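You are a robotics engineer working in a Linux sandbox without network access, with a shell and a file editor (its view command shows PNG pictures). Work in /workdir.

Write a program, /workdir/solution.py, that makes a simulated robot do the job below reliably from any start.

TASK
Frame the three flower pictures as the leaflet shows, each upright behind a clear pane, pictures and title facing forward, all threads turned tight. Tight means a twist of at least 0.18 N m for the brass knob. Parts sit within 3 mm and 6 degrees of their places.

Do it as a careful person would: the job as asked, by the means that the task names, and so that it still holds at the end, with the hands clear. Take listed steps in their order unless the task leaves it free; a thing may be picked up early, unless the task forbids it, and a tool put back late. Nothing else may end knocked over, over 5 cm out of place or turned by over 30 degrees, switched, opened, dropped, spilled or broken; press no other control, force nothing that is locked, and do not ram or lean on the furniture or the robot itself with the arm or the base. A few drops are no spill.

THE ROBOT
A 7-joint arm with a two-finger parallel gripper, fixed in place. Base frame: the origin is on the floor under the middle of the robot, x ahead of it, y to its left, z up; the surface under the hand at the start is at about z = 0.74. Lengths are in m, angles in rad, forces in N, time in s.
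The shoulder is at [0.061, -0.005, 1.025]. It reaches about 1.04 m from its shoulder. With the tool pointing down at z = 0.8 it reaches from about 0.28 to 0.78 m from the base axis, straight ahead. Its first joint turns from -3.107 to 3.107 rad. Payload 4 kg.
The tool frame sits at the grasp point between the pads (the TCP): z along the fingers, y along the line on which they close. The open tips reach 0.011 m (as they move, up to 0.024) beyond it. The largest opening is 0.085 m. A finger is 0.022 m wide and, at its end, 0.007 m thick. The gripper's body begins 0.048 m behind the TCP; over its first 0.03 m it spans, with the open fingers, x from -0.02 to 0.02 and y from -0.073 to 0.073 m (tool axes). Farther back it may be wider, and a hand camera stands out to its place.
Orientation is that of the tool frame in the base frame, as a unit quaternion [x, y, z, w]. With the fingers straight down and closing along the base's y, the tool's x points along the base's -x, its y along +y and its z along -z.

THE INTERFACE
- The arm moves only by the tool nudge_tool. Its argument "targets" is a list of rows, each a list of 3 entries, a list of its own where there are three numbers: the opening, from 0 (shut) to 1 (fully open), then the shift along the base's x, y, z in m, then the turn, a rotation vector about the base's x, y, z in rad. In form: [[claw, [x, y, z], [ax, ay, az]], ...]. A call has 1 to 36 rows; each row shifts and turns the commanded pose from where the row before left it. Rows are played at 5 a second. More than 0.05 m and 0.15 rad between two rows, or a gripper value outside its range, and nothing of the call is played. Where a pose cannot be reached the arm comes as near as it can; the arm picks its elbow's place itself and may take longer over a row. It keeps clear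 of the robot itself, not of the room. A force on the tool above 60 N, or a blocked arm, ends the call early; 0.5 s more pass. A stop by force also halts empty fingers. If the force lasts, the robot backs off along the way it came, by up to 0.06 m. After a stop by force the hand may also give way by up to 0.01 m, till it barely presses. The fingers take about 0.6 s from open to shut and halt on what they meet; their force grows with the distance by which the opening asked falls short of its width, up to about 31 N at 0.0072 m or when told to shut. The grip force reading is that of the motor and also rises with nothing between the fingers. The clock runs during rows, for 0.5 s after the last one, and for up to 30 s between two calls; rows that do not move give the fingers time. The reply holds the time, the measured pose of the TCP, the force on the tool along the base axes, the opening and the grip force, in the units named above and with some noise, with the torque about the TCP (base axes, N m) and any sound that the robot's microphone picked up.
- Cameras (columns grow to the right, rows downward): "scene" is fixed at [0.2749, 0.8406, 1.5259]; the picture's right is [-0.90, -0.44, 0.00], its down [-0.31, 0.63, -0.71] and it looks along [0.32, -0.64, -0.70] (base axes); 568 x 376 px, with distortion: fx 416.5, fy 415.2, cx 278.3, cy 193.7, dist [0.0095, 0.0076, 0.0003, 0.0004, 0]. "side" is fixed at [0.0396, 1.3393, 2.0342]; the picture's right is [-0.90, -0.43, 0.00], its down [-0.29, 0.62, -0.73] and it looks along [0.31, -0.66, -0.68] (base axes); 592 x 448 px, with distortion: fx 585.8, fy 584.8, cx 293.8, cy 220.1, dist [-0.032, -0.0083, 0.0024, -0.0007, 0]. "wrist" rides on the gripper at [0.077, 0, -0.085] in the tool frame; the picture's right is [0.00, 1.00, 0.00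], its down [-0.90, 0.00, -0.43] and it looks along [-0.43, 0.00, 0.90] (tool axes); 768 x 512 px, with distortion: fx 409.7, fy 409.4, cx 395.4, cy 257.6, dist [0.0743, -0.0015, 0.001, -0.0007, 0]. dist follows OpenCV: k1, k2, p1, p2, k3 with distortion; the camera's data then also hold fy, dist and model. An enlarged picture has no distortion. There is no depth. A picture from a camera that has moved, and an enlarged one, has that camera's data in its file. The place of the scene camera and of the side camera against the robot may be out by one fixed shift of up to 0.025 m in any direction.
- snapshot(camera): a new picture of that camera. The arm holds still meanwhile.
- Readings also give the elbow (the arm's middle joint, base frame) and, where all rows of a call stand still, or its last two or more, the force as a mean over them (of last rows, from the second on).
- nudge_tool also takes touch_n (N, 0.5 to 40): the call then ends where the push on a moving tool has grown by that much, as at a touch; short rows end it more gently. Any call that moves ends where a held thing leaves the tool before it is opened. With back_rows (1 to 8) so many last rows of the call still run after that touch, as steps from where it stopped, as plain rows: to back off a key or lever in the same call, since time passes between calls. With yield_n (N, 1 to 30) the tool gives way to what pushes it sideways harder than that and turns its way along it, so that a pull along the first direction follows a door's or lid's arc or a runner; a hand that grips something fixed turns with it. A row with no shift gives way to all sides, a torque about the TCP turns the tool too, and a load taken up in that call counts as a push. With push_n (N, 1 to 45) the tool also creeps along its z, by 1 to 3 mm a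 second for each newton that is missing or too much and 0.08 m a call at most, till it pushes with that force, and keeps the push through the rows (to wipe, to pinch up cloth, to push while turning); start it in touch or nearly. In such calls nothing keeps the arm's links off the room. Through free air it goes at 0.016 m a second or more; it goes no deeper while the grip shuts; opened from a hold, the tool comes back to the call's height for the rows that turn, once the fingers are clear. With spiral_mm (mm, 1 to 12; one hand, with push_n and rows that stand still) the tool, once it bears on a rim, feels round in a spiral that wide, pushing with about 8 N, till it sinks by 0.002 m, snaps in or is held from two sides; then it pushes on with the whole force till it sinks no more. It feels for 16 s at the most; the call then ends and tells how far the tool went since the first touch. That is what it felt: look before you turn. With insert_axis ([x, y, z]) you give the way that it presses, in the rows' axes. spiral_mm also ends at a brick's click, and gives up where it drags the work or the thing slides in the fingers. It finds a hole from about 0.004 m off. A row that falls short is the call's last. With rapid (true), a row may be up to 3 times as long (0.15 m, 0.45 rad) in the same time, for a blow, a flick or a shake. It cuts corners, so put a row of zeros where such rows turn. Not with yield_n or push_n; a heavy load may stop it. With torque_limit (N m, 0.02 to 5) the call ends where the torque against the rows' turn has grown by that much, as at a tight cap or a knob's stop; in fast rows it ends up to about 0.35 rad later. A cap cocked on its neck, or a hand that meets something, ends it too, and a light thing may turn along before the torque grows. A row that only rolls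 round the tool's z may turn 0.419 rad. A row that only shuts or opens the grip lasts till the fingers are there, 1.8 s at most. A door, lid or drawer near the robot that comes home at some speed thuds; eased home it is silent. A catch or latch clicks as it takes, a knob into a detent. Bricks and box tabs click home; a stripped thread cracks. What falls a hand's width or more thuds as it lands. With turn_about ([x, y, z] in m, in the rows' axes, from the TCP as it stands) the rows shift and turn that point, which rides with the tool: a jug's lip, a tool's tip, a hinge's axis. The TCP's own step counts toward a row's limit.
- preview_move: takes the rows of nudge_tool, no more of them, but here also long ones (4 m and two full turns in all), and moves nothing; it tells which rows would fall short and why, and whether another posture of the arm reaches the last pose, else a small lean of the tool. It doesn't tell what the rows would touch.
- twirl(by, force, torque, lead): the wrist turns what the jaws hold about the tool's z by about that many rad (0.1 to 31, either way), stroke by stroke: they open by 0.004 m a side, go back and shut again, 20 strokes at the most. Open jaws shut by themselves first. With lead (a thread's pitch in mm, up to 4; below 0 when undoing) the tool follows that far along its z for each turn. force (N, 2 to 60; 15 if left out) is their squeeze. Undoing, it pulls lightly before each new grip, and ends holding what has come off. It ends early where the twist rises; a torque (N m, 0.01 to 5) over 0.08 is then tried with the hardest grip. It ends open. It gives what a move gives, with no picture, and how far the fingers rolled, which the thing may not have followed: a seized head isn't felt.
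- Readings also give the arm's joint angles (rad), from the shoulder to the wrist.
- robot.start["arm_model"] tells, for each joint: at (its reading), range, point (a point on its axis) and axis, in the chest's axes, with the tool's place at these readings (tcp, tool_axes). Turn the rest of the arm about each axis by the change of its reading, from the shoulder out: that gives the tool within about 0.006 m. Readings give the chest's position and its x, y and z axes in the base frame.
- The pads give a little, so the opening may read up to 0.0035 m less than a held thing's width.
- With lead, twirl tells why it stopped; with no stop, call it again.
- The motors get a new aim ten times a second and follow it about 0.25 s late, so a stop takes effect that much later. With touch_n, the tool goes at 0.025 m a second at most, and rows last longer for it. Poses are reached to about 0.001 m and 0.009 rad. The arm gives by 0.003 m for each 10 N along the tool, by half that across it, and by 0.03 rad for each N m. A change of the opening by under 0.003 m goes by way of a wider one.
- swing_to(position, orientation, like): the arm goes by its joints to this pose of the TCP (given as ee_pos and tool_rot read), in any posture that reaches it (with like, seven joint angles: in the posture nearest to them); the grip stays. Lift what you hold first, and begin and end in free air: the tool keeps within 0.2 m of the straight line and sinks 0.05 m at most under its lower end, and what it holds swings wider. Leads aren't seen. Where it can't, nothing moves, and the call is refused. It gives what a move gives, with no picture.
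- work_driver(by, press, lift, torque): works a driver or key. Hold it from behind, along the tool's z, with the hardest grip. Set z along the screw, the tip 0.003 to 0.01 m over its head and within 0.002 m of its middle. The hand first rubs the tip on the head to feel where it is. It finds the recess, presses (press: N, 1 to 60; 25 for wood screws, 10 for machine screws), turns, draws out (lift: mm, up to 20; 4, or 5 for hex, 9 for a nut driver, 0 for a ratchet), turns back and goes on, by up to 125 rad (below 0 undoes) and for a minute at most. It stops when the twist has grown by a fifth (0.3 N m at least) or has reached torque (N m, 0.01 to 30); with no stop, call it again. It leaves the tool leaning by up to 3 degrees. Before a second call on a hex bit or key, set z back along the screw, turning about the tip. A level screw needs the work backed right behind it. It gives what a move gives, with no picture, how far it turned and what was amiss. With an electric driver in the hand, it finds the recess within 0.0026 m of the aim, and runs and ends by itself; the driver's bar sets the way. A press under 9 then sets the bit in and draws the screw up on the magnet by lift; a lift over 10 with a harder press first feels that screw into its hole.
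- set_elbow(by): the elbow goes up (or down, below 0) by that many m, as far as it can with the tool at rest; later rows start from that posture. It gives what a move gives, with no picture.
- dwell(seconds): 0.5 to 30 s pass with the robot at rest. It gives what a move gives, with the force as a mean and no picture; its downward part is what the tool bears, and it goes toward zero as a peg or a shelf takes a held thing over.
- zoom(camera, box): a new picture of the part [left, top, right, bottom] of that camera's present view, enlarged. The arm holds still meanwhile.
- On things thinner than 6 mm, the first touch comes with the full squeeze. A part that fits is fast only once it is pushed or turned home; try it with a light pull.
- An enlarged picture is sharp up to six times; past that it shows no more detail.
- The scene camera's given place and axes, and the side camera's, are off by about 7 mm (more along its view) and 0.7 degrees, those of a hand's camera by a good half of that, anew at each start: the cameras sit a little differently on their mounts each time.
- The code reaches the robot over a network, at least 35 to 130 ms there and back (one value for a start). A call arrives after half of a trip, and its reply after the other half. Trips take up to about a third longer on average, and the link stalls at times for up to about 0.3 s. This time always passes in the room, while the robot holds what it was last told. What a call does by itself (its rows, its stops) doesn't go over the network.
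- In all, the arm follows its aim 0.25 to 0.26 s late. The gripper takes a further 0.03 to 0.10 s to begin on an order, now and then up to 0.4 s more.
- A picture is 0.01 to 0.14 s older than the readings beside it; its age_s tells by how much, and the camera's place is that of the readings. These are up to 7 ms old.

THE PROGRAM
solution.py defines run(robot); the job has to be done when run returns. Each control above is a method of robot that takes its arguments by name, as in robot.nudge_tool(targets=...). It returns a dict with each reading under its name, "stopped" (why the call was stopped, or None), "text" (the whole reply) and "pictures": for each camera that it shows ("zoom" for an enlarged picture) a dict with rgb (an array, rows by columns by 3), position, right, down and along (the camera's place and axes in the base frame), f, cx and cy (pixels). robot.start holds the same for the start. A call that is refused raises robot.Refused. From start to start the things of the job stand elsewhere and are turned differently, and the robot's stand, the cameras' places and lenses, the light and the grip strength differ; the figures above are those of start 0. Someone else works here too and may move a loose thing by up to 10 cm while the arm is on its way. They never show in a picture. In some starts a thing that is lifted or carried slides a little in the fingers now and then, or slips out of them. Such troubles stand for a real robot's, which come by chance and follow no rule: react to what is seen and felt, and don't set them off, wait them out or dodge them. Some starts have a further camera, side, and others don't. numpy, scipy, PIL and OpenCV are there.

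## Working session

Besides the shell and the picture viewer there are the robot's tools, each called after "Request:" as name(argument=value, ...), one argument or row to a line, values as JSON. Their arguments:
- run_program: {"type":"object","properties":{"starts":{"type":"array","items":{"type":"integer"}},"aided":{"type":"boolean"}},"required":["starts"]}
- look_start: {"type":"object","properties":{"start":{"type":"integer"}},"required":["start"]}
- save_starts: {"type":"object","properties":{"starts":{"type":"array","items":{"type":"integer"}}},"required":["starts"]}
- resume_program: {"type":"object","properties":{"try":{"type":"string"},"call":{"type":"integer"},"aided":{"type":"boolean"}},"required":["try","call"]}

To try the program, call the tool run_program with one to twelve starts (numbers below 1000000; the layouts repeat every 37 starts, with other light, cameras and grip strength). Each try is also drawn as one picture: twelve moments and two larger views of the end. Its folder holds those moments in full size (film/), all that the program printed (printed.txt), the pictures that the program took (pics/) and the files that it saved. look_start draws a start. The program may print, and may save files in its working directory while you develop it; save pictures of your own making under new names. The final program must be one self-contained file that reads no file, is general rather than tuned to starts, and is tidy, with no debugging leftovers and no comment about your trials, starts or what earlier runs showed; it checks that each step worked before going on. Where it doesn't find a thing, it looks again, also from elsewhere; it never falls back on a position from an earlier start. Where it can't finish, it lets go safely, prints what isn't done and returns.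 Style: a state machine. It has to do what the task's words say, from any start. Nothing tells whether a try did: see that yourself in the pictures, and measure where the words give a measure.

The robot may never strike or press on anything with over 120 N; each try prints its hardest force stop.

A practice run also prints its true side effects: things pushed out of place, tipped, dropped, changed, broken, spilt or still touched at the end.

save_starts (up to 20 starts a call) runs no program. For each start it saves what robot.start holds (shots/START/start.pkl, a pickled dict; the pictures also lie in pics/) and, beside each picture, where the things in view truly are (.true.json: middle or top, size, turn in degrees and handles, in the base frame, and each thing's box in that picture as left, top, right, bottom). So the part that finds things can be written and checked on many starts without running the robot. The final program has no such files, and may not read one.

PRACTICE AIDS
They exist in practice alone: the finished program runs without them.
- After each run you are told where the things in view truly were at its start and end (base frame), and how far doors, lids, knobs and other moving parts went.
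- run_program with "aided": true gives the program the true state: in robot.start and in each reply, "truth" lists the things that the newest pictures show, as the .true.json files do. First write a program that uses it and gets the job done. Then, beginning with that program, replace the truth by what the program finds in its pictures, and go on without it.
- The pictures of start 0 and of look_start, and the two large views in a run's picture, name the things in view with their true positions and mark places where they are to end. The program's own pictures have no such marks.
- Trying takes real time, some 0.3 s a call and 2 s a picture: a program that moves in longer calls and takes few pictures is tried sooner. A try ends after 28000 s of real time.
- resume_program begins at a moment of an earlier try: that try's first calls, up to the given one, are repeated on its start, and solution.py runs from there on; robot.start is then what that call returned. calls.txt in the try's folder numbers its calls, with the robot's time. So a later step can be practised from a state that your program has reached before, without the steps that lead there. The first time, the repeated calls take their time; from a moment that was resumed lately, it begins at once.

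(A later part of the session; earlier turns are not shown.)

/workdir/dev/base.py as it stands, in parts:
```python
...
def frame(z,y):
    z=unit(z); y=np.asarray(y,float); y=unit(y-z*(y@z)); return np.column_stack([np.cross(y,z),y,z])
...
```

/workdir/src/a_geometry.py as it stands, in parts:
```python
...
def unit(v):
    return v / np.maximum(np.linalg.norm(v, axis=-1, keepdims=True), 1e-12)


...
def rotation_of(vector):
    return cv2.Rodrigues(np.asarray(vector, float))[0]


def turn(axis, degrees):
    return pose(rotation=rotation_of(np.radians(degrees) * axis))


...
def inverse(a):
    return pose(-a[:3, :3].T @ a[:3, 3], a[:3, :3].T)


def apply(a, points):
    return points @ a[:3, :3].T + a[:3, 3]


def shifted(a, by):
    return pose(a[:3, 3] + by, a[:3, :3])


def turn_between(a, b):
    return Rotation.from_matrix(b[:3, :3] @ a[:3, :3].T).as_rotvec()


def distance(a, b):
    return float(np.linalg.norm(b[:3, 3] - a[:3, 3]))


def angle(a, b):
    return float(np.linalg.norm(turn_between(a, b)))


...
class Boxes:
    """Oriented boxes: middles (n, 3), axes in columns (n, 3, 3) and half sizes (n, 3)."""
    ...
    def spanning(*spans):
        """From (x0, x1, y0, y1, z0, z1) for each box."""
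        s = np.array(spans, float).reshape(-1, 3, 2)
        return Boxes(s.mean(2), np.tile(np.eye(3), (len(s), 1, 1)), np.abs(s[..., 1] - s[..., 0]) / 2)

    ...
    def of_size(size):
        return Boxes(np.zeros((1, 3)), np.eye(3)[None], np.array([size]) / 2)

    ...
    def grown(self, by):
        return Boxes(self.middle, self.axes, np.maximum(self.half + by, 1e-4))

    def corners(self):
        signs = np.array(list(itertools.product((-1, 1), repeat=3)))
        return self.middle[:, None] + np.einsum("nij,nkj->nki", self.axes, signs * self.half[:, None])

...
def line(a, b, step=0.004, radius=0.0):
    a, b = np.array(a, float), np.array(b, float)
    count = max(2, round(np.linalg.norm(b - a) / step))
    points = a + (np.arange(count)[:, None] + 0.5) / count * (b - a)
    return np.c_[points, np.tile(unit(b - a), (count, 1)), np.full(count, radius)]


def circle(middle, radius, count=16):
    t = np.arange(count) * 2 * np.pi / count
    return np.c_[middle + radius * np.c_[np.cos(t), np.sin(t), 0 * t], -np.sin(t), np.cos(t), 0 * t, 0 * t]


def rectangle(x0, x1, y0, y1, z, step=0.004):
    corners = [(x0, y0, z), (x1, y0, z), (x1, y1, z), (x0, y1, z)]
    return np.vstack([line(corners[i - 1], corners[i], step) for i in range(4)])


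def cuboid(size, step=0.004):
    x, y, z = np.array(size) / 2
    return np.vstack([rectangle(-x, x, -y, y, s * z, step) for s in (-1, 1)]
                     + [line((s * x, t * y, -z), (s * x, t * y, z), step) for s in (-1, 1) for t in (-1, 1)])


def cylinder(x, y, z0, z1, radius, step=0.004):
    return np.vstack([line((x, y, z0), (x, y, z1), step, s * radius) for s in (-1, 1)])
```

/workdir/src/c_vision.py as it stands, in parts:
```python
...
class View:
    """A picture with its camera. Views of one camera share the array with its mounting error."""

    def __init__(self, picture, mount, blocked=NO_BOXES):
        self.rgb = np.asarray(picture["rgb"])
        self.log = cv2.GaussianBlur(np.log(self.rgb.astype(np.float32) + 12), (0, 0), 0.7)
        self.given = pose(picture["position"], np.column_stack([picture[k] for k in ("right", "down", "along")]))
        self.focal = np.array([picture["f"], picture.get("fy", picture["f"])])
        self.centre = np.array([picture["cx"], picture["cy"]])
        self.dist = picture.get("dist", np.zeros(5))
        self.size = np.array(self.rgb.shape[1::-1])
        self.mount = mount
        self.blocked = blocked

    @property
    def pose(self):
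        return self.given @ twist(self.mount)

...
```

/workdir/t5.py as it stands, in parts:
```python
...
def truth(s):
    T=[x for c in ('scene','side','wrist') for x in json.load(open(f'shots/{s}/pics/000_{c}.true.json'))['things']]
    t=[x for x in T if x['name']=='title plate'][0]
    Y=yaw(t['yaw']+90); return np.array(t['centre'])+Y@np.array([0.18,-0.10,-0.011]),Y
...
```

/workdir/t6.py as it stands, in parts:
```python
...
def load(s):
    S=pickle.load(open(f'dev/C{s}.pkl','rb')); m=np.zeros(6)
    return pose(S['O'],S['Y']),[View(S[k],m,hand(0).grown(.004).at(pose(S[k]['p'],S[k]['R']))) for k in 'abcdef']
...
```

View /workdir/pics/m.png

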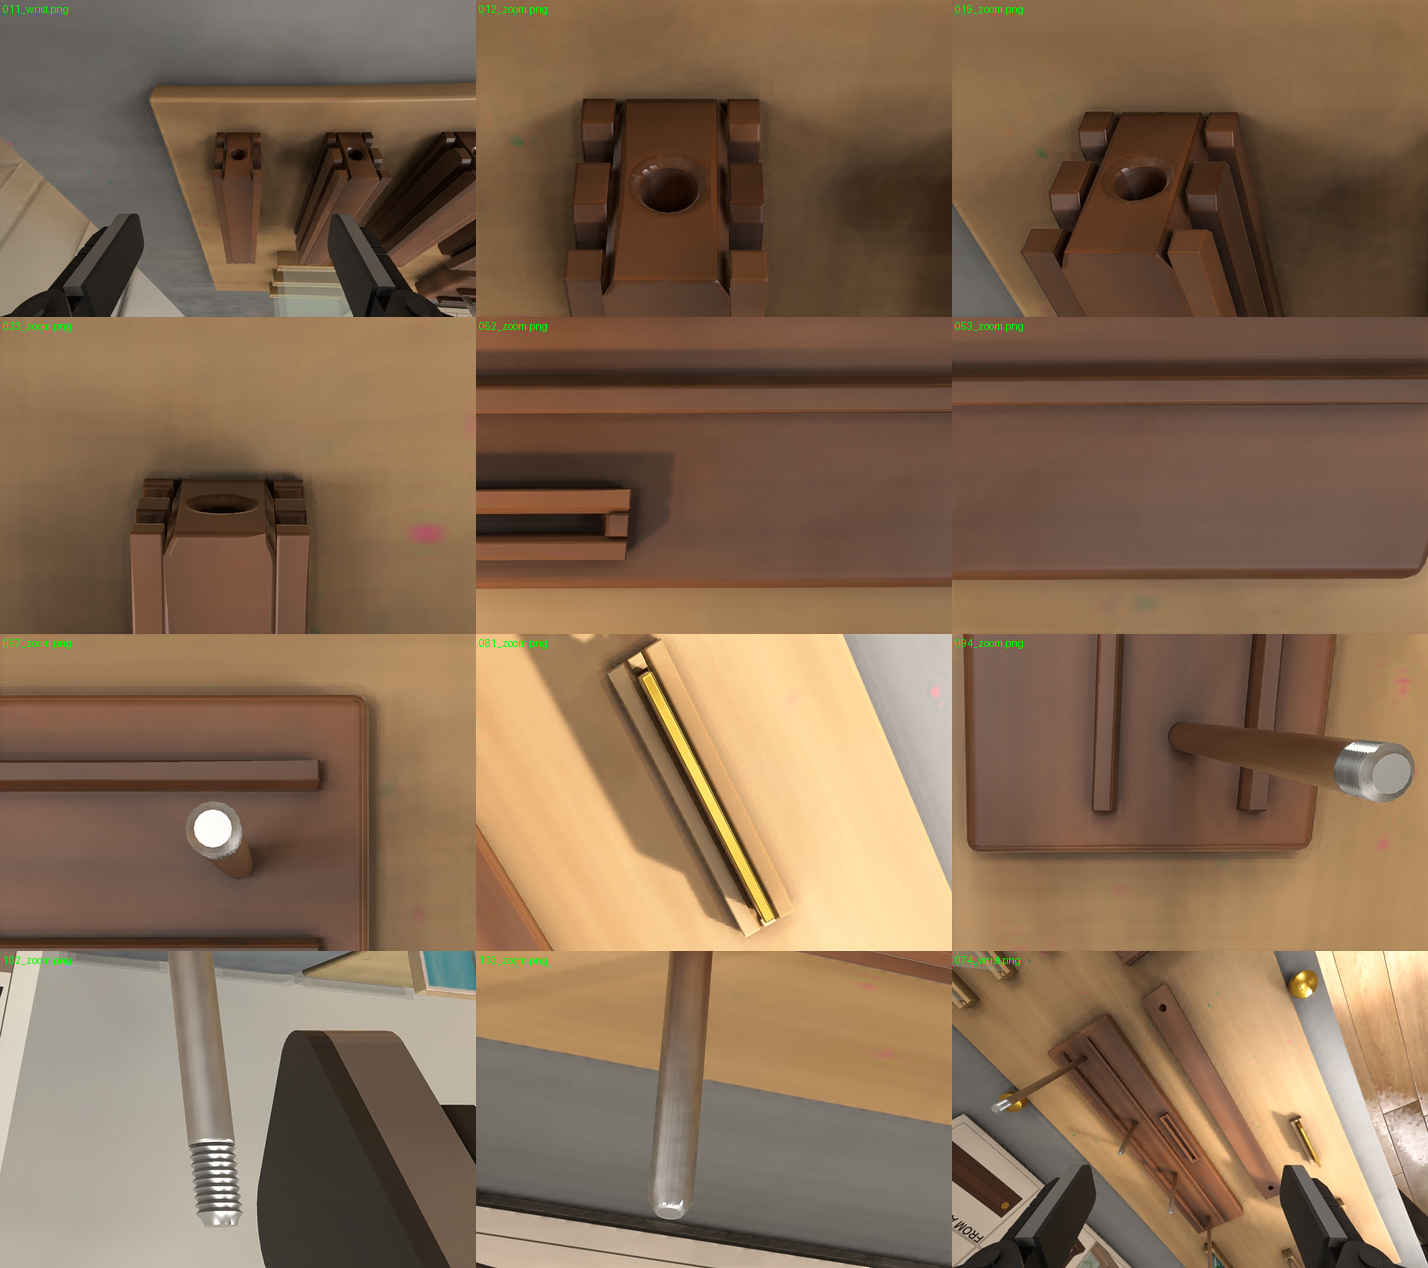

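```bash
cd /workdir && cat > src/b_shapes.py <<'E'
# ---------------------------------------------------------------------------------- the hand

FULL_OPENING = 0.085
CAMERA = pose((0.077, 0, -0.085), np.column_stack([Y, unit(np.array([-0.902, 0, -0.431])),
                                                   unit(np.array([-0.431, 0, 0.902]))]))


def tip_reach(opening):
    """How far the finger tips stand beyond the TCP."""
    return np.sqrt(0.05715 ** 2 - (opening / 2 - 0.005) ** 2) - 0.0321


def hand(opening):
    """The gripper with its camera, in the tool frame."""
    tip, half, spans = tip_reach(opening), opening / 2, []
    for s in (-1, 1):
        spans += [(-0.011, 0.011, s * half, s * (half + 0.0075), tip - 0.038, tip),
                  (-0.009, 0.009, s * half, s * (half + 0.0155), tip - 0.040, tip - 0.005),
                  (-0.020, 0.020, s * (half + 0.001), s * (half + 0.034), tip - 0.070, tip - 0.036)]
    knuckle = 0.062 + 0.165 * opening
    return Boxes.spanning(*spans, (-0.020, 0.020, -knuckle, knuckle, -0.100, -0.047),
                          (-0.038, 0.038, -0.038, 0.038, -0.260, -0.075),
                          (-0.055, -0.031, -0.017, 0.017, -0.124, -0.084),
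                          (0.066, 0.099, -0.022, 0.022, -0.137, -0.087),
                          (0.000, 0.079, -0.045, 0.045, -0.173, -0.137),
                          (-0.055, 0.055, -0.055, 0.055, -0.370, -0.260))


# ---------------------------------------------------------------------------------- the fixture

@dataclass(eq=False)
class Shape:
    outline: np.ndarray
    solid: Boxes


BOARD = (-0.230, 0.110, -0.410, 0.410)
TABLE_LEVEL = -0.012
FOOT = (-0.0495, 0.0335, -0.169, 0.169)
ROD_Y, ROD_TOP, PIN_Y, PIN_TOP, ROD_RADIUS = 0.144, 0.158, 0.048, 0.088, 0.003
RODS = [(s * y, top) for s in (-1, 1) for y, top in ((ROD_Y, ROD_TOP), (PIN_Y, PIN_TOP))]
PICTURE_STANDS = [(-0.18, 0.27), (-0.07, 0.34), (0.04, 0.26)]
PANE_STANDS = [(-0.04, -0.29), (0.015, -0.29), (0.07, -0.29)]
PLATE_STAND = (-0.18, 0.10)
SLOT_X = -0.038
FITTINGS = ([(s * 0.0153, s * 0.0195, -0.16, 0.16, 0.02, 0.025) for s in (-1, 1)]
            + [(SLOT_X - 0.006, SLOT_X + 0.006, -0.04, 0.04, 0.02, 0.026)]
            + [(x - 0.008, x + 0.008, y - 0.045, y + 0.045, 0, 0.014) for x, y in PICTURE_STANDS + PANE_STANDS]
            + [(x - 0.008, x + 0.008, y - 0.040, y + 0.040, 0, 0.008) for x, y in [PLATE_STAND]])
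GROUND = Boxes.spanning((-0.8, 0.8, -1, 1, -0.1, TABLE_LEVEL), (*BOARD, TABLE_LEVEL, 0))
FURNITURE = Boxes.spanning((*FOOT, 0, 0.0195), *FITTINGS,
                           *[(-ROD_RADIUS, ROD_RADIUS, y - ROD_RADIUS, y + ROD_RADIUS, 0, top) for y, top in RODS])
ROUGH_FIXTURE = Shape(np.vstack([rectangle(*FOOT, 0.0195), rectangle(*BOARD, -0.0003, 0.01)]
                                + [cylinder(0, y, 0.03, top - 0.01, ROD_RADIUS) for y, top in RODS]),
                      Boxes.spanning((*FOOT, 0, 0.019)))
FIXTURE = Shape(np.vstack([ROUGH_FIXTURE.outline] + [rectangle(*span[:4], span[5]) for span in FITTINGS]
                          + [circle(np.array([0, y, top]), 0.002, 8) for y, top in RODS]), ROUGH_FIXTURE.solid)


# ---------------------------------------------------------------------------------- the parts

HALF_TURNS = [pose(), turn(Z, 180), turn(Y, 180), turn(X, 180)]


@dataclass(eq=False)
class Grasp:
    tool: np.ndarray        # the tool's pose in the part's frame
    width: float
    tilt: float             # degrees between the fingers and the part's down, above 0 with the camera on top
    cost: float


@dataclass(eq=False)
class Kind(Shape):
    name: str
    size: np.ndarray
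    grasps: list
    tilts: tuple            # pairs of tilt and cost for setting the part in; low where the camera sees its lower end
    alike: list             # the turns that leave the part as it is
    rests: list             # the turns in which it can be put down for a new grip
    fall: float = 0.0       # how far it may slide into its place when let go

    def tilt_cost(self, grasp):
        return np.interp(grasp.tilt, *zip(*self.tilts), left=np.inf, right=np.inf)


def grasps_across(closing, width, points, depths=((0.007, 0.0), (0.003, 0.5))):
    """Grasps all round a closing axis: the pads reach by each depth beyond each point. Both come with a cost."""
    grasps = []
    for degrees, side in itertools.product(range(-180, 180, 5), (1, -1)):
        rotation = turn(side * closing, degrees)[:3, :3] @ np.column_stack([np.cross(Z, side * closing),
                                                                            side * closing, -Z])
        tilt = np.degrees(np.arctan2(rotation[2, 0], -rotation[2, 2]))
        for (point, cost), (depth, extra) in itertools.product(points, depths):
            tool = pose(point - (tip_reach(width) - depth) * rotation[:, 2], rotation)
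            grasps.append(Grasp(tool, width, tilt, cost + extra))
    return grasps


def block(name, size, grasps, tilts, alike, rests=(), marks=(), fall=0.0):
    return Kind(np.vstack([cuboid(size, 0.003), *marks]), Boxes.of_size(size), name, np.array(size), grasps,
                tilts, alike, list(rests), fall)


def sheet(name, size, alike, fall):
    """A thin upright part, held by its side edges near the top."""
    ends = (1, -1) if len(alike) > 1 else (1,)
    points = [(end * (size[2] / 2 - 0.005) * Z, 0) for end in ends]
    tilts = ((-45, 1.2), (-15, 0.6), (0, 0.4), (15, 0.2), (25, 0.2), (35, 1.5), (50, 1.5), (55, 0.2), (60, 0), (70, 0.8))
    return block(name, size, grasps_across(Y, size[1], points, ((0.007, 0.0),)), tilts, alike, fall=fall)


POST_POINTS = [(z * Z, cost) for z, cost in ((0.042, 0), (0.02, 0.3), (0, 0.5), (-0.02, 0.3), (-0.042, 0))]
POST = block("post", (0.028, 0.022, 0.114),
             grasps_across(Y, 0.022, POST_POINTS) + grasps_across(X, 0.028, POST_POINTS),
             ((-50, 1.5), (-20, 0.7), (0, 0.2), (15, 0.2), (25, 0.8), (45, 0.8), (55, 0), (65, 0), (75, 0.8), (90, 2)),
             HALF_TURNS, rests=[pose(), turn(X, 180)],
             marks=[line((s * 0.014, y, -0.054), (s * 0.014, y, 0.054)) for s in (-1, 1) for y in (-0.007, 0.007)]
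             + [circle(s * 0.057 * Z, 0.0035) for s in (-1, 1)])
PICTURES = [sheet(name, (0.003, 0.081, 0.112), HALF_TURNS[:1], 0.055) for name in ("fern", "rose", "poppy")]
PANE = sheet("pane", (0.003, 0.081, 0.112), HALF_TURNS, 0.055)
PLATE = sheet("title plate", (0.003, 0.070, 0.022), HALF_TURNS[:1], 0.008)
RAIL = block("top rail", (0.032, 0.324, 0.014),
             grasps_across(X, 0.032, [((0, y, 0.003), 12 * abs(y)) for y in (0, -0.03, 0.03, -0.06, 0.06)],
                           ((0.003, 0.0), (0.0, 0.5), (-0.003, 1.0))),
             ((-45, 3), (30, 3), (45, 1.5), (55, 0)), HALF_TURNS[:2], rests=[pose()],
             marks=[circle(np.array([0, s * ROD_Y, 0.007]), 0.0043) for s in (-1, 1)])
KNOB_TURNS = [turn(Z, degrees) for degrees in range(0, 360, 30)]
KNOB = Kind(np.vstack([circle(0.010 * Z, 0.0128, 24), circle(-0.002 * Z, 0.0128, 24)]),
            Boxes.spanning((-0.009, 0.009, -0.009, 0.009, -0.015, 0.015)), "knob", np.array([0.026, 0.026, 0.030]),
            [], ((-45, 1), (0, 0), (45, 1)), KNOB_TURNS, [pose()])
KNOB.grasps = [Grasp(spin @ g.tool, g.width, g.tilt, g.cost) for spin in KNOB_TURNS[:6]
               for g in grasps_across(Y, 0.025, [(0.006 * Z, 0)], ((0.007, 0.0),))]


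@dataclass(eq=False)
class Place:
    """Where a part goes, in the fixture's frame; entry is how far above it the part begins to engage."""
    kind: Kind
    pose: np.ndarray
    entry: float


BAYS = (0.096, 0.0, -0.096)     # from the viewer's left, in the order of PICTURES
PLACES = ([Place(POST, pose((0, y, 0.077)), top - 0.02) for y, top in sorted(RODS, reverse=True)]
          + [Place(kind, pose((0.0065, y, 0.076)), 0.114) for kind, y in zip(PICTURES, BAYS)]
          + [Place(PANE, pose((-0.0065, y, 0.076)), 0.114) for y in BAYS]
          + [Place(RAIL, pose((0, 0, 0.141)), ROD_TOP - 0.134)]
          + [Place(KNOB, pose((0, s * ROD_Y, 0.163)), ROD_TOP - 0.148) for s in (1, -1)]
          + [Place(PLATE, pose((SLOT_X, 0, 0.031)), 0.006)])


E
cat > src/d_arm.py <<'E'
# ---------------------------------------------------------------------------------- the arm

FORWARD = np.diag([1.0, -1.0, -1.0])    # fingers down, the camera on the side away from the robot


class Setback(Exception):
    """A step that did not work; the job looks again and tries anew."""


class Arm:
    def __init__(self, robot):
        self.robot = robot
        self.read(robot.start)
        self.claw = self.opening
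        self.mount = np.zeros(6)
        model, chest = robot.start["arm_model"], np.array(robot.start["chest position"])
        shoulder, elbow, wrist = (np.array(model["point"][i]) for i in (1, 3, 5))
        self.shoulder = chest + np.array([*model["point"][0][:2], shoulder[2]])
        self.upper_arm, self.forearm = np.linalg.norm(elbow - shoulder), np.linalg.norm(wrist - elbow)
        self.hand_length = np.linalg.norm(model["tcp"] - wrist)

    def read(self, reply):
        self.reply = reply
        self.pose = pose(reply["ee_pos"], Rotation.from_quat(reply["tool_rot"]).as_matrix())
        self.opening = float(np.clip(reply["opening"], 0, FULL_OPENING))
        return reply.get("stopped")

    def look(self):
        picture = self.robot.snapshot(camera="wrist")["pictures"]["wrist"]
        return View(picture, self.mount, hand(self.opening).grown(0.002).at(self.pose), self.pose)

    # What the arm can reach, judged by where its wrist has to be.

    def posture(self, tool):
        """The wrist's distance and bearing, the TCP's height, and the tool's lean (two angles) and roll from there."""
        wrist = tool[:3, 3] - self.hand_length * tool[:3, 2] - self.shoulder
        bearing = np.arctan2(wrist[1], wrist[0])
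        local = rotation_of(-bearing * Z) @ tool[:3, :3] @ FORWARD
        lean = unit(np.array([-local[1, 2], local[0, 2], 0])) * np.arccos(np.clip(local[2, 2], -1, 1))
        rolled = rotation_of(-lean) @ local
        return np.array([np.hypot(*wrist[:2]), bearing, tool[2, 3], *lean[:2], np.arctan2(rolled[1, 0], rolled[0, 0])])

    def tool_at(self, posture):
        radius, bearing, height, *lean, roll = posture
        rotation = rotation_of(bearing * Z) @ rotation_of([*lean, 0]) @ rotation_of(roll * Z) @ FORWARD
        position = self.shoulder + radius * rotation_of(bearing * Z)[:, 0] + self.hand_length * rotation[:, 2]
        return pose((*position[:2], height), rotation)

    def strain(self, tools):
        """For an array of poses: about 0 where they are easy, more near the arm's limits, endless beyond them."""
        wrist = tools[..., :3, 3] - self.hand_length * tools[..., :3, 2] - self.shoulder
        span, radius = np.linalg.norm(wrist, axis=-1), np.linalg.norm(wrist[..., :2], axis=-1)
        cosine = (span ** 2 + self.forearm ** 2 - self.upper_arm ** 2) / (2 * span * self.forearm)
        slope = (np.arctan2(wrist[..., 2], radius) - np.arccos(np.clip(cosine, -1, 1)))[..., None]
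        outward = unit(wrist * (1, 1, 0))
        forearm = outward * np.cos(slope) + Z * np.sin(slope)
        bend = np.arccos(np.clip(np.sum(forearm * tools[..., :3, 2], -1), -1, 1))
        roll = np.arccos(np.clip(np.sum(tools[..., :3, 0] * unit(outward + Z), -1), -1, 1))
        longest = self.upper_arm + self.forearm
        margin = np.min([(span - 0.262) / 0.05, (longest - 0.012 - span) / 0.03, (radius - 0.22) / 0.05,
                         (1.92 - bend) / 0.3], axis=0)
        return np.where(margin > 0, np.clip(1 - margin, 0, 1) + 0.8 * np.clip(roll - 1.5, 0, None), np.inf)

    # Moves.

    def rows(self, poses, step=0.045, swing=0.14):
        rows, before = [], self.pose
        for after in poses:
            shift, spin = after[:3, 3] - before[:3, 3], turn_between(before, after)
            count = int(max(1, np.ceil(np.linalg.norm(shift) / step), np.ceil(np.linalg.norm(spin) / swing)))
            rows += [self.row(shift / count, spin / count)] * count
            before = after
        return rows

    def row(self, shift=(0, 0, 0), spin=(0, 0, 0)):
        return [float(np.clip(self.claw / FULL_OPENING, 0, 1)), [float(v) for v in shift], [float(v) for v in spin]]

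    def play(self, rows, **options):
        """Gives why the rows ended early, or None."""
        for first in range(0, len(rows), 36):
            stopped = self.read(self.robot.nudge_tool(targets=rows[first:first + 36], **options))
            if stopped:
                return stopped
        return None

    def can_follow(self, poses):
        picked = np.unique(np.linspace(0, len(poses) - 1, 36).round().astype(int))
        rows = self.rows([poses[i] for i in picked], step=4, swing=4)
        try:
            return "fall short" not in self.robot.preview_move(targets=rows)["text"]
        except self.robot.Refused:
            return False

    def move(self, *poses, step=0.045):
        """Through free air, along straight lines."""
        stopped = self.play(self.rows(poses, step) + [self.row()])
        if stopped or distance(self.pose, poses[-1]) > 0.008 or angle(self.pose, poses[-1]) > 0.06:
            raise Setback(f"the arm did not get there ({stopped or 'out of reach'})")

    def settle(self, tool):
        for _ in range(3):
            if distance(self.pose, tool) < 0.0004 and angle(self.pose, tool) < 0.003:
                return
            self.move(tool)

    def feel(self, tool, force, step):
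        """Goes slowly towards a pose, and tells whether it met something on the way."""
        return bool(self.play(self.rows([tool], step), touch_n=force))

    def grip(self, opening):
        self.claw = opening
        self.play([self.row()] * 2)

    def swing(self, tool):
        """Goes by the joints into the posture with the elbow up and the wrist unwound."""
        _, bearing, _, _, _, roll = self.posture(tool)
        like = [float(bearing), 0.4, 0.0, 1.6, 0.0, 1.0, float(roll)]
        try:
            stopped = self.read(self.robot.swing_to(position=tool[:3, 3].tolist(), like=like,
                                                    orientation=Rotation.from_matrix(tool[:3, :3]).as_quat().tolist()))
        except self.robot.Refused as refusal:
            stopped = str(refusal)
        if stopped:
            raise Setback(f"the arm did not swing round ({stopped})")

    def clear(self, poses, body, obstacles, margin):
        return np.isfinite(self.strain(np.array(poses))).all() and \
            all(body.at(tool).gap(obstacles) > margin for tool in poses)

    def ways(self, start, goal, body, obstacles):
        """Free ways from start to goal, as lists of poses, the low ones first."""
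        a, b = self.posture(start), self.posture(goal)
        margin = min(0.02, 0.7 * body.at(start).gap(obstacles), 0.7 * body.at(goal).gap(obstacles))
        margin = min(margin, 1.5 * margin - 0.0005)
        rolls = [roll for roll in b[5] + np.array([0, -2, 2]) * np.pi if abs(roll - a[5]) < 5.5]
        for b[5] in sorted(rolls, key=lambda roll: abs(roll - a[5]) + abs(roll)):
            span = max(np.abs((b - a) * (22, 18, 0, 8, 8, 8)).max(), 1)
            for rise, pull in sorted(itertools.product((0, 0.03, 0.06, 0.1, 0.15, 0.22), (0, 0.06, -0.06, 0.14)),
                                     key=lambda bend: bend[0] + abs(bend[1])):
                s = np.linspace(0, 1, int(np.ceil(max(span + 45 * rise, 22 * abs(b[2] - a[2]) + 60 * rise))) + 2)[:, None]
                along = s * s * (3 - 2 * s) if rise else s
                path = a + (b - a) * along + 4 * s * (1 - s) * np.array([-pull, 0, rise, 0, 0, 0])
                halves = np.vstack([path, (path[1:] + path[:-1]) / 2])
                poses = [self.tool_at(p) for p in halves]
                if self.clear(poses[1:], body, obstacles, margin):
                    yield poses[1:len(path)]
                    break

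    def travel(self, goal, obstacles, load=NO_BOXES, then=()):
        """Goes to goal round the obstacles, in a posture from which the poses in then can be followed."""
        body = hand(max(self.claw, self.opening)) + load
        for rewound in (False, True):
            for way in self.ways(self.pose, goal, body, obstacles):
                if self.can_follow([*way, *then]):
                    return self.move(*way)
            if not rewound:
                self.rewind(goal, body, obstacles)
        raise Setback("there is no way for the arm")

    def rewind(self, goal, body, obstacles):
        """Rises well above everything and swings into a fresh posture for the goal."""
        def aloft(tool):
            posture = self.posture(tool) * (0, 1, 0, 0.5, 0.5, 1)
            return self.tool_at(posture + (0.38, 0, self.shoulder[2] + 0.11, 0, 0, 0))

        way = next(self.ways(self.pose, aloft(self.pose), body, obstacles), None)
        if way is not None:
            self.play(self.rows(way))
        if self.pose[2, 3] < self.shoulder[2] + 0.05:
            raise Setback("the arm cannot rise")
        self.swing(aloft(goal))


E
python - <<'E'
import re
s=open('/workdir/src/c_vision.py').read()
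s=s.replace("def __init__(self, picture, mount, blocked=NO_BOXES):","def __init__(self, picture, mount, blocked=NO_BOXES, tool=None):").replace("        self.blocked = blocked\n","        self.blocked = blocked\n        self.tool = tool\n")
open('/workdir/src/c_vision.py','w').write(s)
E
```

```text
(no output)
```

```bash
cd /workdir && grep -h -i -m6 "reach\|fall short" runs/00*/printed.txt | cut -c1-400 | head -12; cat dev/e4.py; cat runs/006_start3/printed.txt | tail -5 | cut -c1-600
```

```text
every row is in reach
would fall short: row 1 (row 1: the arm would meet the robot's body; short by 0.055 m and 0.0 rad; no clear posture reaches the last pose from here; it does with the tool turned by [-0.262, 0.0, 0.0] rad about the base axes)
e would fall short: row 1 (row 1: joint 4 at its end (1 is at the shoulder); short by 0.089 m and 0.82 rad; another posture of the arm reaches the last pose)
e would fall short: row 1 (row 1: joint 4 at its end (1 is at the shoulder); short by 0.075 m and 0.681 rad; another posture of the arm reaches the last pose)
def run(robot):
    a=Arm(robot); k=Kin(robot.start); S={}
    T=robot.start['truth']; t=[x for x in T if x['name']=='title plate'][0]
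    Y=yaw(t['yaw']+90); O=np.array(t['centre'])+Y@np.array([0.18,-0.10,-0.011]); S['O']=O; S['Y']=Y; S['truth']=T; S['start']=robot.start['pictures']
    FAR=yaw(180)@DOWN
    def view(n,target,dist,R,first=False):
        R=Y@R; p=O+Y@np.array(target)-R@ALONG*dist-R@CAM
        if first: swing(a,k,p,R)
        pv=robot.preview_move(targets=[[0,list(map(float,p-a.p)),list(map(float,Rot.from_matrix(R@a.R.T).as_rotvec()))]])
        if 'every' not in pv['text']: print(n,pv['text'])
        a.cp=a.p.copy(); a.cR=a.R.copy(); a.go(p,R,claw=0,hold=2); S[n]=a.snap(); S[n]['q']=a.last['joint angles']; S[n]['p']=a.p; S[n]['R']=a.R
    view('a',[-0.06,-0.25,0],0.40,pitch(25)@FAR,True)
    view('b',[-0.06,0,0],0.40,pitch(25)@FAR)
    view('c',[-0.06,0.24,0],0.40,rot([0.15,0,0])@pitch(25)@FAR)
    view('d',[-0.02,0.0,0.02],0.32,yaw(75)@pitch(50)@FAR)
    view('e',[0.0,0,0.02],0.30,pitch(60)@FAR)
    view('f',[-0.02,-0.06,0.02],0.30,yaw(-80)@pitch(0)@FAR)
    if abs(O[0]-0.665)<0.001 and abs(O[1]-0.275)<0.001:
        sc=robot.start['pictures']['scene']; P=np.array([0.5,0.25,0.98]); d=unit((P-sc['position'])*[1,1,0]); al=unit(P-sc['position'])
        for n,y,c in (('h1',al,1),('h2',np.cross(sc['down'],al),1),('h3',np.cross(sc['down'],al),0.26)):
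            R=frame(unit(np.array([0,0,-1])-al*(-al[2])),y)
            try: swing(a,k,P,R)
            except Exception as e: print(e); continue
            a.go(claw=c,hold=4); S[n]=zoomat(a,sc,P-R[:,2]*0.13,250,'scene'); S[n]['p']=a.p; S[n]['R']=a.R; S[n+'w']=a.snap()
    pickle.dump(S,open('S.pkl','wb'))
swing t 36.4 p [0.5006 0.2503 0.9796] err mm [ 0.6  0.3 -0.4] rerr [ 0.0021 -0.0018 -0.0007] F [-0.4, 0.6, -0.2] T [0.02, -0.01, 0.0] op 0.0001 31.5 q [0.168, 0.618, -0.063, 1.361, -0.499, 1.363, 0.454] None None
want [ 0.19  0.62 -0.03  1.36 -0.52  1.38 -1.1 ]
swing t 44.4 p [0.5002 0.2496 0.9801] err mm [ 0.2 -0.4  0.1] rerr [0.0044 0.0003 0.0018] F [-0.7, 0.1, -0.2] T [-0.04, -0.01, 0.0] op 0.085 0.1 q [0.199, 0.618, -0.003, 1.361, -0.532, 1.382, -1.089] None None
want [ 0.19  0.62 -0.03  1.36 -0.52  1.38 -1.1 ]
swing t 47.3 p [0.5002 0.2496 0.9801] err mm [ 0.2 -0.4  0.1] rerr [0.0044 0.0003 0.0018] F [0.1, -0.3, -0.6] T [0.01, 0.04, -0.01] op 0.085 0.0 q [0.199, 0.618, -0.003, 1.361, -0.532, 1.382, -1.089] None None
```

```bash
cd /workdir && cat > src/e_plan.py <<'E'
# ---------------------------------------------------------------------------------- planning

STANDOFF = 0.07         # from here the hand looks at a part before it goes in
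LIFT = 0.03
REGRASP_COST = 1.5


@dataclass(eq=False)
class Part:
    kind: Kind
    pose: np.ndarray
    place: Place = None     # set once the part sits in it

    @property
    def solid(self):
        return self.kind.solid.at(self.pose)


@dataclass(eq=False)
class Transfer:
    """One pick and put: with the part seen as turned by alike, the hand takes it by grasp and brings it to target."""
    part: Part
    alike: np.ndarray
    grasp: Grasp
    target: np.ndarray
    place: Place            # None where the part is only put down for a new grip
    fall: float
    cost: float


def backed(tool, by):
    return tool @ pose(-by * Z)


def opened(grasp):
    return min(FULL_OPENING, grasp.width + 0.016)


class Planner:
    """Chooses grasps for one part among the given obstacles."""

    def __init__(self, arm, part, obstacles, barred=()):
        self.arm, self.part, self.kind, self.obstacles = arm, part, part.kind, obstacles
        self.grasps = [g for g in self.kind.grasps if g not in barred]
        self.tools = np.array([g.tool for g in self.grasps])
        self.costs = np.array([g.cost for g in self.grasps])
        self.checked = {}

    def strain(self, where, rise, among=slice(None)):
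        tools = where @ self.tools[among]
        return np.max([self.arm.strain(t) for t in (tools, backed(tools, STANDOFF), pose(rise * Z) @ tools)], axis=0)

    def room(self, where, index):
        """Whether the hand can come and go for this grasp."""
        key = (where.tobytes(), index)
        if key not in self.checked:
            grasp = self.grasps[index]
            tool, body = where @ grasp.tool, hand(opened(grasp))
            everything = self.obstacles + self.kind.solid.at(where)
            self.checked[key] = (hand(grasp.width).at(tool).gap(self.obstacles) > 0.0012
                                 and body.grown(0.001).at(tool).gap(self.obstacles) > 0.0005
                                 and all(body.at(backed(tool, by)).gap(everything) > 0.0012
                                         for by in (0, 0.02, 0.045, STANDOFF))
                                 and body.at(shifted(tool, LIFT * Z)).gap(self.obstacles) > 0.0012)
        return self.checked[key]

    def endings(self, place, target):
        """For each grasp that can set the part into its place: its index, its cost and the part's fall."""
        costs = self.costs + [self.kind.tilt_cost(g) for g in self.grasps] + self.strain(target, place.entry + 0.035)
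        falls = np.arange(0, self.kind.fall + 0.001, 0.004)
        found = []
        for index in np.argsort(costs)[:np.isfinite(costs).sum()]:
            fall = next((f for f in falls if self.room(shifted(target, (f - 0.002) * Z), index)), None)
            if fall is not None:
                found.append((index, costs[index] + 8 * fall, fall))
        return found

    def best(self, where, indices, costs, also=None):
        """The cheapest of these grasps with which the part can be taken from where: (cost, alike, rank)."""
        totals = np.array([costs + self.strain(where @ alike, LIFT, indices) for alike in self.kind.alike])
        for flat in np.argsort(totals, axis=None)[:np.isfinite(totals).sum()]:
            which, rank = np.unravel_index(flat, totals.shape)
            if self.room(where @ self.kind.alike[which], indices[rank]) and (also is None or also(indices[rank])):
                return totals[which, rank], self.kind.alike[which], rank
        return np.inf, None, None

    def transfer(self, place, target, spots):
        """The next pick and put towards the place: straight there, or by way of one of the spots."""
        endings = self.endings(place, target)
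        if not endings:
            return None
        indices, costs, falls = (np.array(column) for column in zip(*endings))
        cost, alike, rank = self.best(self.part.pose, indices, costs)
        chosen = None if alike is None else Transfer(self.part, alike, self.grasps[indices[rank]], target, place,
                                                     falls[rank], cost)
        if cost < costs.min() + REGRASP_COST or not self.kind.rests:
            return chosen
        strains = self.strain(self.part.pose, LIFT)
        firsts = np.array([i for i in np.flatnonzero(np.isfinite(strains)) if self.room(self.part.pose, i)], int)
        if len(firsts) == 0:
            return chosen
        options = []
        for spot, extra in spots(self.kind):
            first = self.costs[firsts] + strains[firsts] + self.strain(spot, LIFT, firsts) + REGRASP_COST + extra
            second = min(np.min(costs + self.strain(spot @ alike, LIFT, indices)) for alike in self.kind.alike)
            options.append((first.min() + second, first, spot))
        for bound, first, spot in sorted(options, key=lambda option: option[0])[:60]:
            if bound >= cost - 0.1:
                break
            rank = next((r for r in np.argsort(first)[:np.isfinite(first).sum()] if self.room(spot, firsts[r])), None)
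            total = np.inf if rank is None else first[rank] + self.best(spot, indices, costs)[0]
            if total < cost:
                cost, chosen = total, Transfer(self.part, pose(), self.grasps[firsts[rank]], spot, None, 0.0, total)
        return chosen


E
sed -i 's/, indices, costs, also=None)/, indices, costs)/; s/ and (also is None or also(indices\[rank\]))//' src/e_plan.py
cat > dev/lib.py <<'E'
import glob,sys,json,os,pickle,time
for f in sorted(glob.glob('/workdir/src/*.py')): exec(compile(open(f).read(),f,'exec'))
np.set_printoptions(precision=3,suppress=True,linewidth=200)
def shot(s):
    st=pickle.load(open(f'/workdir/shots/{s}/start.pkl','rb'))
    T={}
    for c in ('scene','side','wrist'):
        p=f'/workdir/shots/{s}/pics/000_{c}.true.json'
        if os.path.exists(p):
            for x in json.load(open(p))['things']: T[(x['name'],tuple(x['centre']))]=x
    return st,list(T.values())
exec(open('/workdir/dev/truth.py').read())
E
cat > dev/truth.py <<'E'
KINDS={'grooved post':POST,'fern picture':PICTURES[0],'rose picture':PICTURES[1],'poppy picture':PICTURES[2],'acrylic pane':PANE,'top rail':RAIL,'brass knob':KNOB,'title plate':PLATE}
def true_fixture(T):
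    t=[x for x in T if x['name']=='title plate'][0]
    F=turn(Z,t['yaw']+90); F[:3,3]=np.array(t['centre'])+F[:3,:3]@[.18,-.1,-.011]; return F
def true_parts(T,F):
    out=[]
    for t in T:
        if t['name'] not in KINDS: continue
        k=KINDS[t['name']]; R=turn(Z,t['yaw']+90)
        if t['tilt']:
            s=1
            if k is RAIL: s=np.sign(apply(inverse(F),np.array(t['centre']))[0])*np.sign(R[:3,0]@F[:3,0])
            R=R@turn(Y,s*t['tilt'])
        out.append(Part(k,pose(t['centre'],R[:3,:3])))
    return out
E
cat > t8.py <<'E'
exec(open('dev/lib.py').read())
class R: pass
def leaflet(F): return Boxes.spanning((0.0,0.03,-.3,.3,-0.02,0.3)).at(F@pose((0.16,0,0))@turn(Y,25))
rng=np.random.default_rng(0)
for s in map(int,sys.argv[1:]):
    st,T=shot(s); r=R(); r.start=st; arm=Arm(r); F=true_fixture(T); parts=true_parts(T,F)
    fixed=(GROUND+FURNITURE).at(F)+leaflet(F)
    print('== start',s,F[:2,3],len(parts))
    def obst(but):
        o=fixed
        for p in parts:
            if p is not but: o=o+p.solid
        return o
    for place in PLACES:
        while True:
            t0=time.time(); opts=[]
            for p in parts:
                if p.kind is place.kind and p.place is None:
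                    o=obst(p)
                    def spots(kind):
                        n=0
                        for i in range(3000):
                            rest=kind.rests[rng.integers(len(kind.rests))]; h=np.abs(rest[2,:3])@kind.size/2
                            sp=F@pose((rng.uniform(-.22,.1),rng.uniform(-.4,.4),h))@turn(Z,rng.integers(12)*30)@rest
                            c=apply(inverse(F),kind.solid.at(sp).corners()[0])
                            if c[:,0].min()<-.222 or c[:,0].max()>.1 or np.abs(c[:,1]).max()>.4: continue
                            if kind.solid.at(shifted(sp,.015*Z)).gap(o)<.012: continue
                            yield sp,0.0
                            n+=1
                            if n>150: return
                    t=Planner(arm,p,o).transfer(place,F@place.pose,spots)
                    if t: opts.append(t)
            if not opts: print(place.kind.name,'NONE',round(time.time()-t0,1)); break
            t=min(opts,key=lambda t:t.cost); pk=t.part.pose@t.alike@t.grasp.tool
            print(f"{place.kind.name:8s} from {apply(inverse(F),t.part.pose[:3,3])} picktilt {np.degrees(np.arctan2(pk[2,0],-pk[2,2])):.0f} -> {apply(inverse(F),t.target[:3,3])} {'final' if t.place else 'PARK'} tilt {t.grasp.tilt:.0f} w {t.grasp.width} fall {t.fall:.3f} cost {t.cost:.2f} {time.time()-t0:.1f}s")
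            t.part.pose=t.target; t.part.place=t.place
            if t.place: break
E
python t8.py 0 5 10
```

```text
== start 0 [0.665 0.275] 14
post     from [-0.153 -0.205  0.014] picktilt -25 -> [0.    0.144 0.077] final tilt 65 w 0.022 fall 0.000 cost 0.18 4.4s
post     from [-0.153 -0.37   0.014] picktilt -25 -> [0.    0.048 0.077] final tilt 65 w 0.022 fall 0.000 cost 0.21 4.6s
post     from [-0.153 -0.26   0.014] picktilt -20 -> [ 0.    -0.048  0.077] final tilt 70 w 0.022 fall 0.000 cost 0.70 3.1s
post     from [-0.153 -0.315  0.014] picktilt -20 -> [ 0.    -0.144  0.077] final tilt 70 w 0.022 fall 0.000 cost 1.51 3.3s
fern     from [-0.07   0.34   0.056] picktilt 60 -> [0.006 0.096 0.076] final tilt 60 w 0.081 fall 0.048 cost 0.38 0.3s
rose     from [-0.18   0.27   0.056] picktilt 60 -> [0.006 0.    0.076] final tilt 60 w 0.081 fall 0.024 cost 0.19 0.3s
poppy    from [0.04  0.26  0.056] picktilt 60 -> [ 0.006 -0.096  0.076] final tilt 60 w 0.081 fall 0.048 cost 0.38 0.4s
pane     from [-0.04  -0.29   0.056] picktilt 20 -> [-0.006  0.096  0.076] final tilt 20 w 0.081 fall 0.044 cost 0.55 1.7s
pane     from [ 0.07  -0.29   0.056] picktilt 60 -> [-0.006  0.     0.076] final tilt 60 w 0.081 fall 0.024 cost 0.19 1.0s
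pane     from [ 0.015 -0.29   0.056] picktilt 20 -> [-0.006 -0.096  0.076] final tilt 20 w 0.081 fall 0.044 cost 0.55 0.6s
top rail from [-0.105  0.     0.007] picktilt 45 -> [0.    0.    0.141] final tilt 45 w 0.032 fall 0.000 cost 2.00 8.0s
knob     from [-0.242 -0.088  0.003] picktilt 20 -> [0.    0.144 0.163] final tilt 20 w 0.025 fall 0.000 cost 0.44 0.7s
knob NONE 1.0
title plate NONE 0.1
== start 5 [0.715 0.225] 14
post     from [-0.153 -0.205  0.014] picktilt -25 -> [0.    0.144 0.077] final tilt 65 w 0.022 fall 0.000 cost 0.30 3.6s
post     from [-0.153 -0.37   0.014] picktilt -25 -> [0.    0.048 0.077] final tilt 65 w 0.022 fall 0.000 cost 0.46 3.7s
post     from [-0.153 -0.26   0.014] picktilt -20 -> [ 0.    -0.048  0.077] final tilt 70 w 0.022 fall 0.000 cost 0.70 2.4s
post     from [-0.153 -0.315  0.014] picktilt -20 -> [ 0.    -0.144  0.077] final tilt 70 w 0.022 fall 0.000 cost 1.01 1.0s
fern     from [-0.07   0.34   0.056] picktilt 60 -> [0.006 0.096 0.076] final tilt 60 w 0.081 fall 0.048 cost 0.38 0.2s
rose     from [-0.18   0.27   0.056] picktilt 60 -> [0.006 0.    0.076] final tilt 60 w 0.081 fall 0.024 cost 0.19 0.1s
poppy    from [0.04  0.26  0.056] picktilt 60 -> [ 0.006 -0.096  0.076] final tilt 60 w 0.081 fall 0.048 cost 0.38 0.2s
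pane     from [ 0.015 -0.29   0.056] picktilt 60 -> [-0.006  0.096  0.076] final tilt 60 w 0.081 fall 0.044 cost 0.35 1.3s
pane     from [-0.04  -0.29   0.056] picktilt 15 -> [-0.006  0.     0.076] final tilt 15 w 0.081 fall 0.020 cost 0.36 1.0s
pane     from [ 0.07  -0.29   0.056] picktilt 60 -> [-0.006 -0.096  0.076] final tilt 60 w 0.081 fall 0.044 cost 0.35 0.5s
top rail from [-0.105  0.     0.007] picktilt 45 -> [0.    0.    0.141] final tilt 45 w 0.032 fall 0.000 cost 2.00 7.3s
knob     from [-0.015 -0.217  0.015] picktilt 20 -> [0.    0.144 0.163] final tilt 20 w 0.025 fall 0.000 cost 0.44 0.4s
knob     from [-0.198  0.011  0.015] picktilt 5 -> [ 0.    -0.144  0.163] final tilt 5 w 0.025 fall 0.000 cost 0.11 0.4s
title plate NONE 0.1
== start 10 [0.565 0.225] 14
post     from [-0.153 -0.205  0.014] picktilt -25 -> [0.    0.144 0.077] final tilt 65 w 0.022 fall 0.000 cost 0.00 5.6s
post     from [-0.153 -0.37   0.014] picktilt -25 -> [0.    0.048 0.077] final tilt 65 w 0.022 fall 0.000 cost 0.30 6.0s
post     from [-0.153 -0.26   0.014] picktilt -10 -> [-0.086 -0.137  0.057] PARK tilt 80 w 0.022 fall 0.000 cost 1.70 7.4s
post     from [-0.086 -0.137  0.057] picktilt 0 -> [ 0.    -0.048  0.077] final tilt 0 w 0.022 fall 0.000 cost 0.20 5.7s
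post     from [-0.153 -0.315  0.014] picktilt 0 -> [-0.087 -0.079  0.057] PARK tilt 90 w 0.022 fall 0.000 cost 1.50 3.2s
post     from [-0.087 -0.079  0.057] picktilt 55 -> [ 0.    -0.144  0.077] final tilt 55 w 0.028 fall 0.000 cost 0.00 1.3s
fern     from [-0.07   0.34   0.056] picktilt 60 -> [0.006 0.096 0.076] final tilt 60 w 0.081 fall 0.048 cost 0.38 0.3s
rose     from [-0.18   0.27   0.056] picktilt 15 -> [0.006 0.    0.076] final tilt 15 w 0.081 fall 0.020 cost 0.36 0.2s
poppy    from [0.04  0.26  0.056] picktilt 15 -> [ 0.006 -0.096  0.076] final tilt 15 w 0.081 fall 0.044 cost 0.55 0.3s
pane     from [-0.04  -0.29   0.056] picktilt 20 -> [-0.006  0.096  0.076] final tilt 20 w 0.081 fall 0.044 cost 0.55 2.0s
pane     from [ 0.015 -0.29   0.056] picktilt 15 -> [-0.006  0.     0.076] final tilt 15 w 0.081 fall 0.020 cost 0.36 1.3s
pane     from [ 0.07  -0.29   0.056] picktilt 20 -> [-0.006 -0.096  0.076] final tilt 20 w 0.081 fall 0.044 cost 0.55 0.6s
top rail from [-0.116  0.1    0.007] picktilt 55 -> [0.    0.    0.141] final tilt 55 w 0.032 fall 0.000 cost 1.36 1.8s
knob     from [-0.245  0.014  0.003] picktilt 0 -> [0.    0.144 0.163] final tilt 0 w 0.025 fall 0.000 cost 0.00 1.1s
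knob     from [ 0.088 -0.04   0.015] picktilt 0 -> [ 0.    -0.144  0.163] final tilt 0 w 0.025 fall 0.000 cost 0.00 0.7s
title plate NONE 0.2
```

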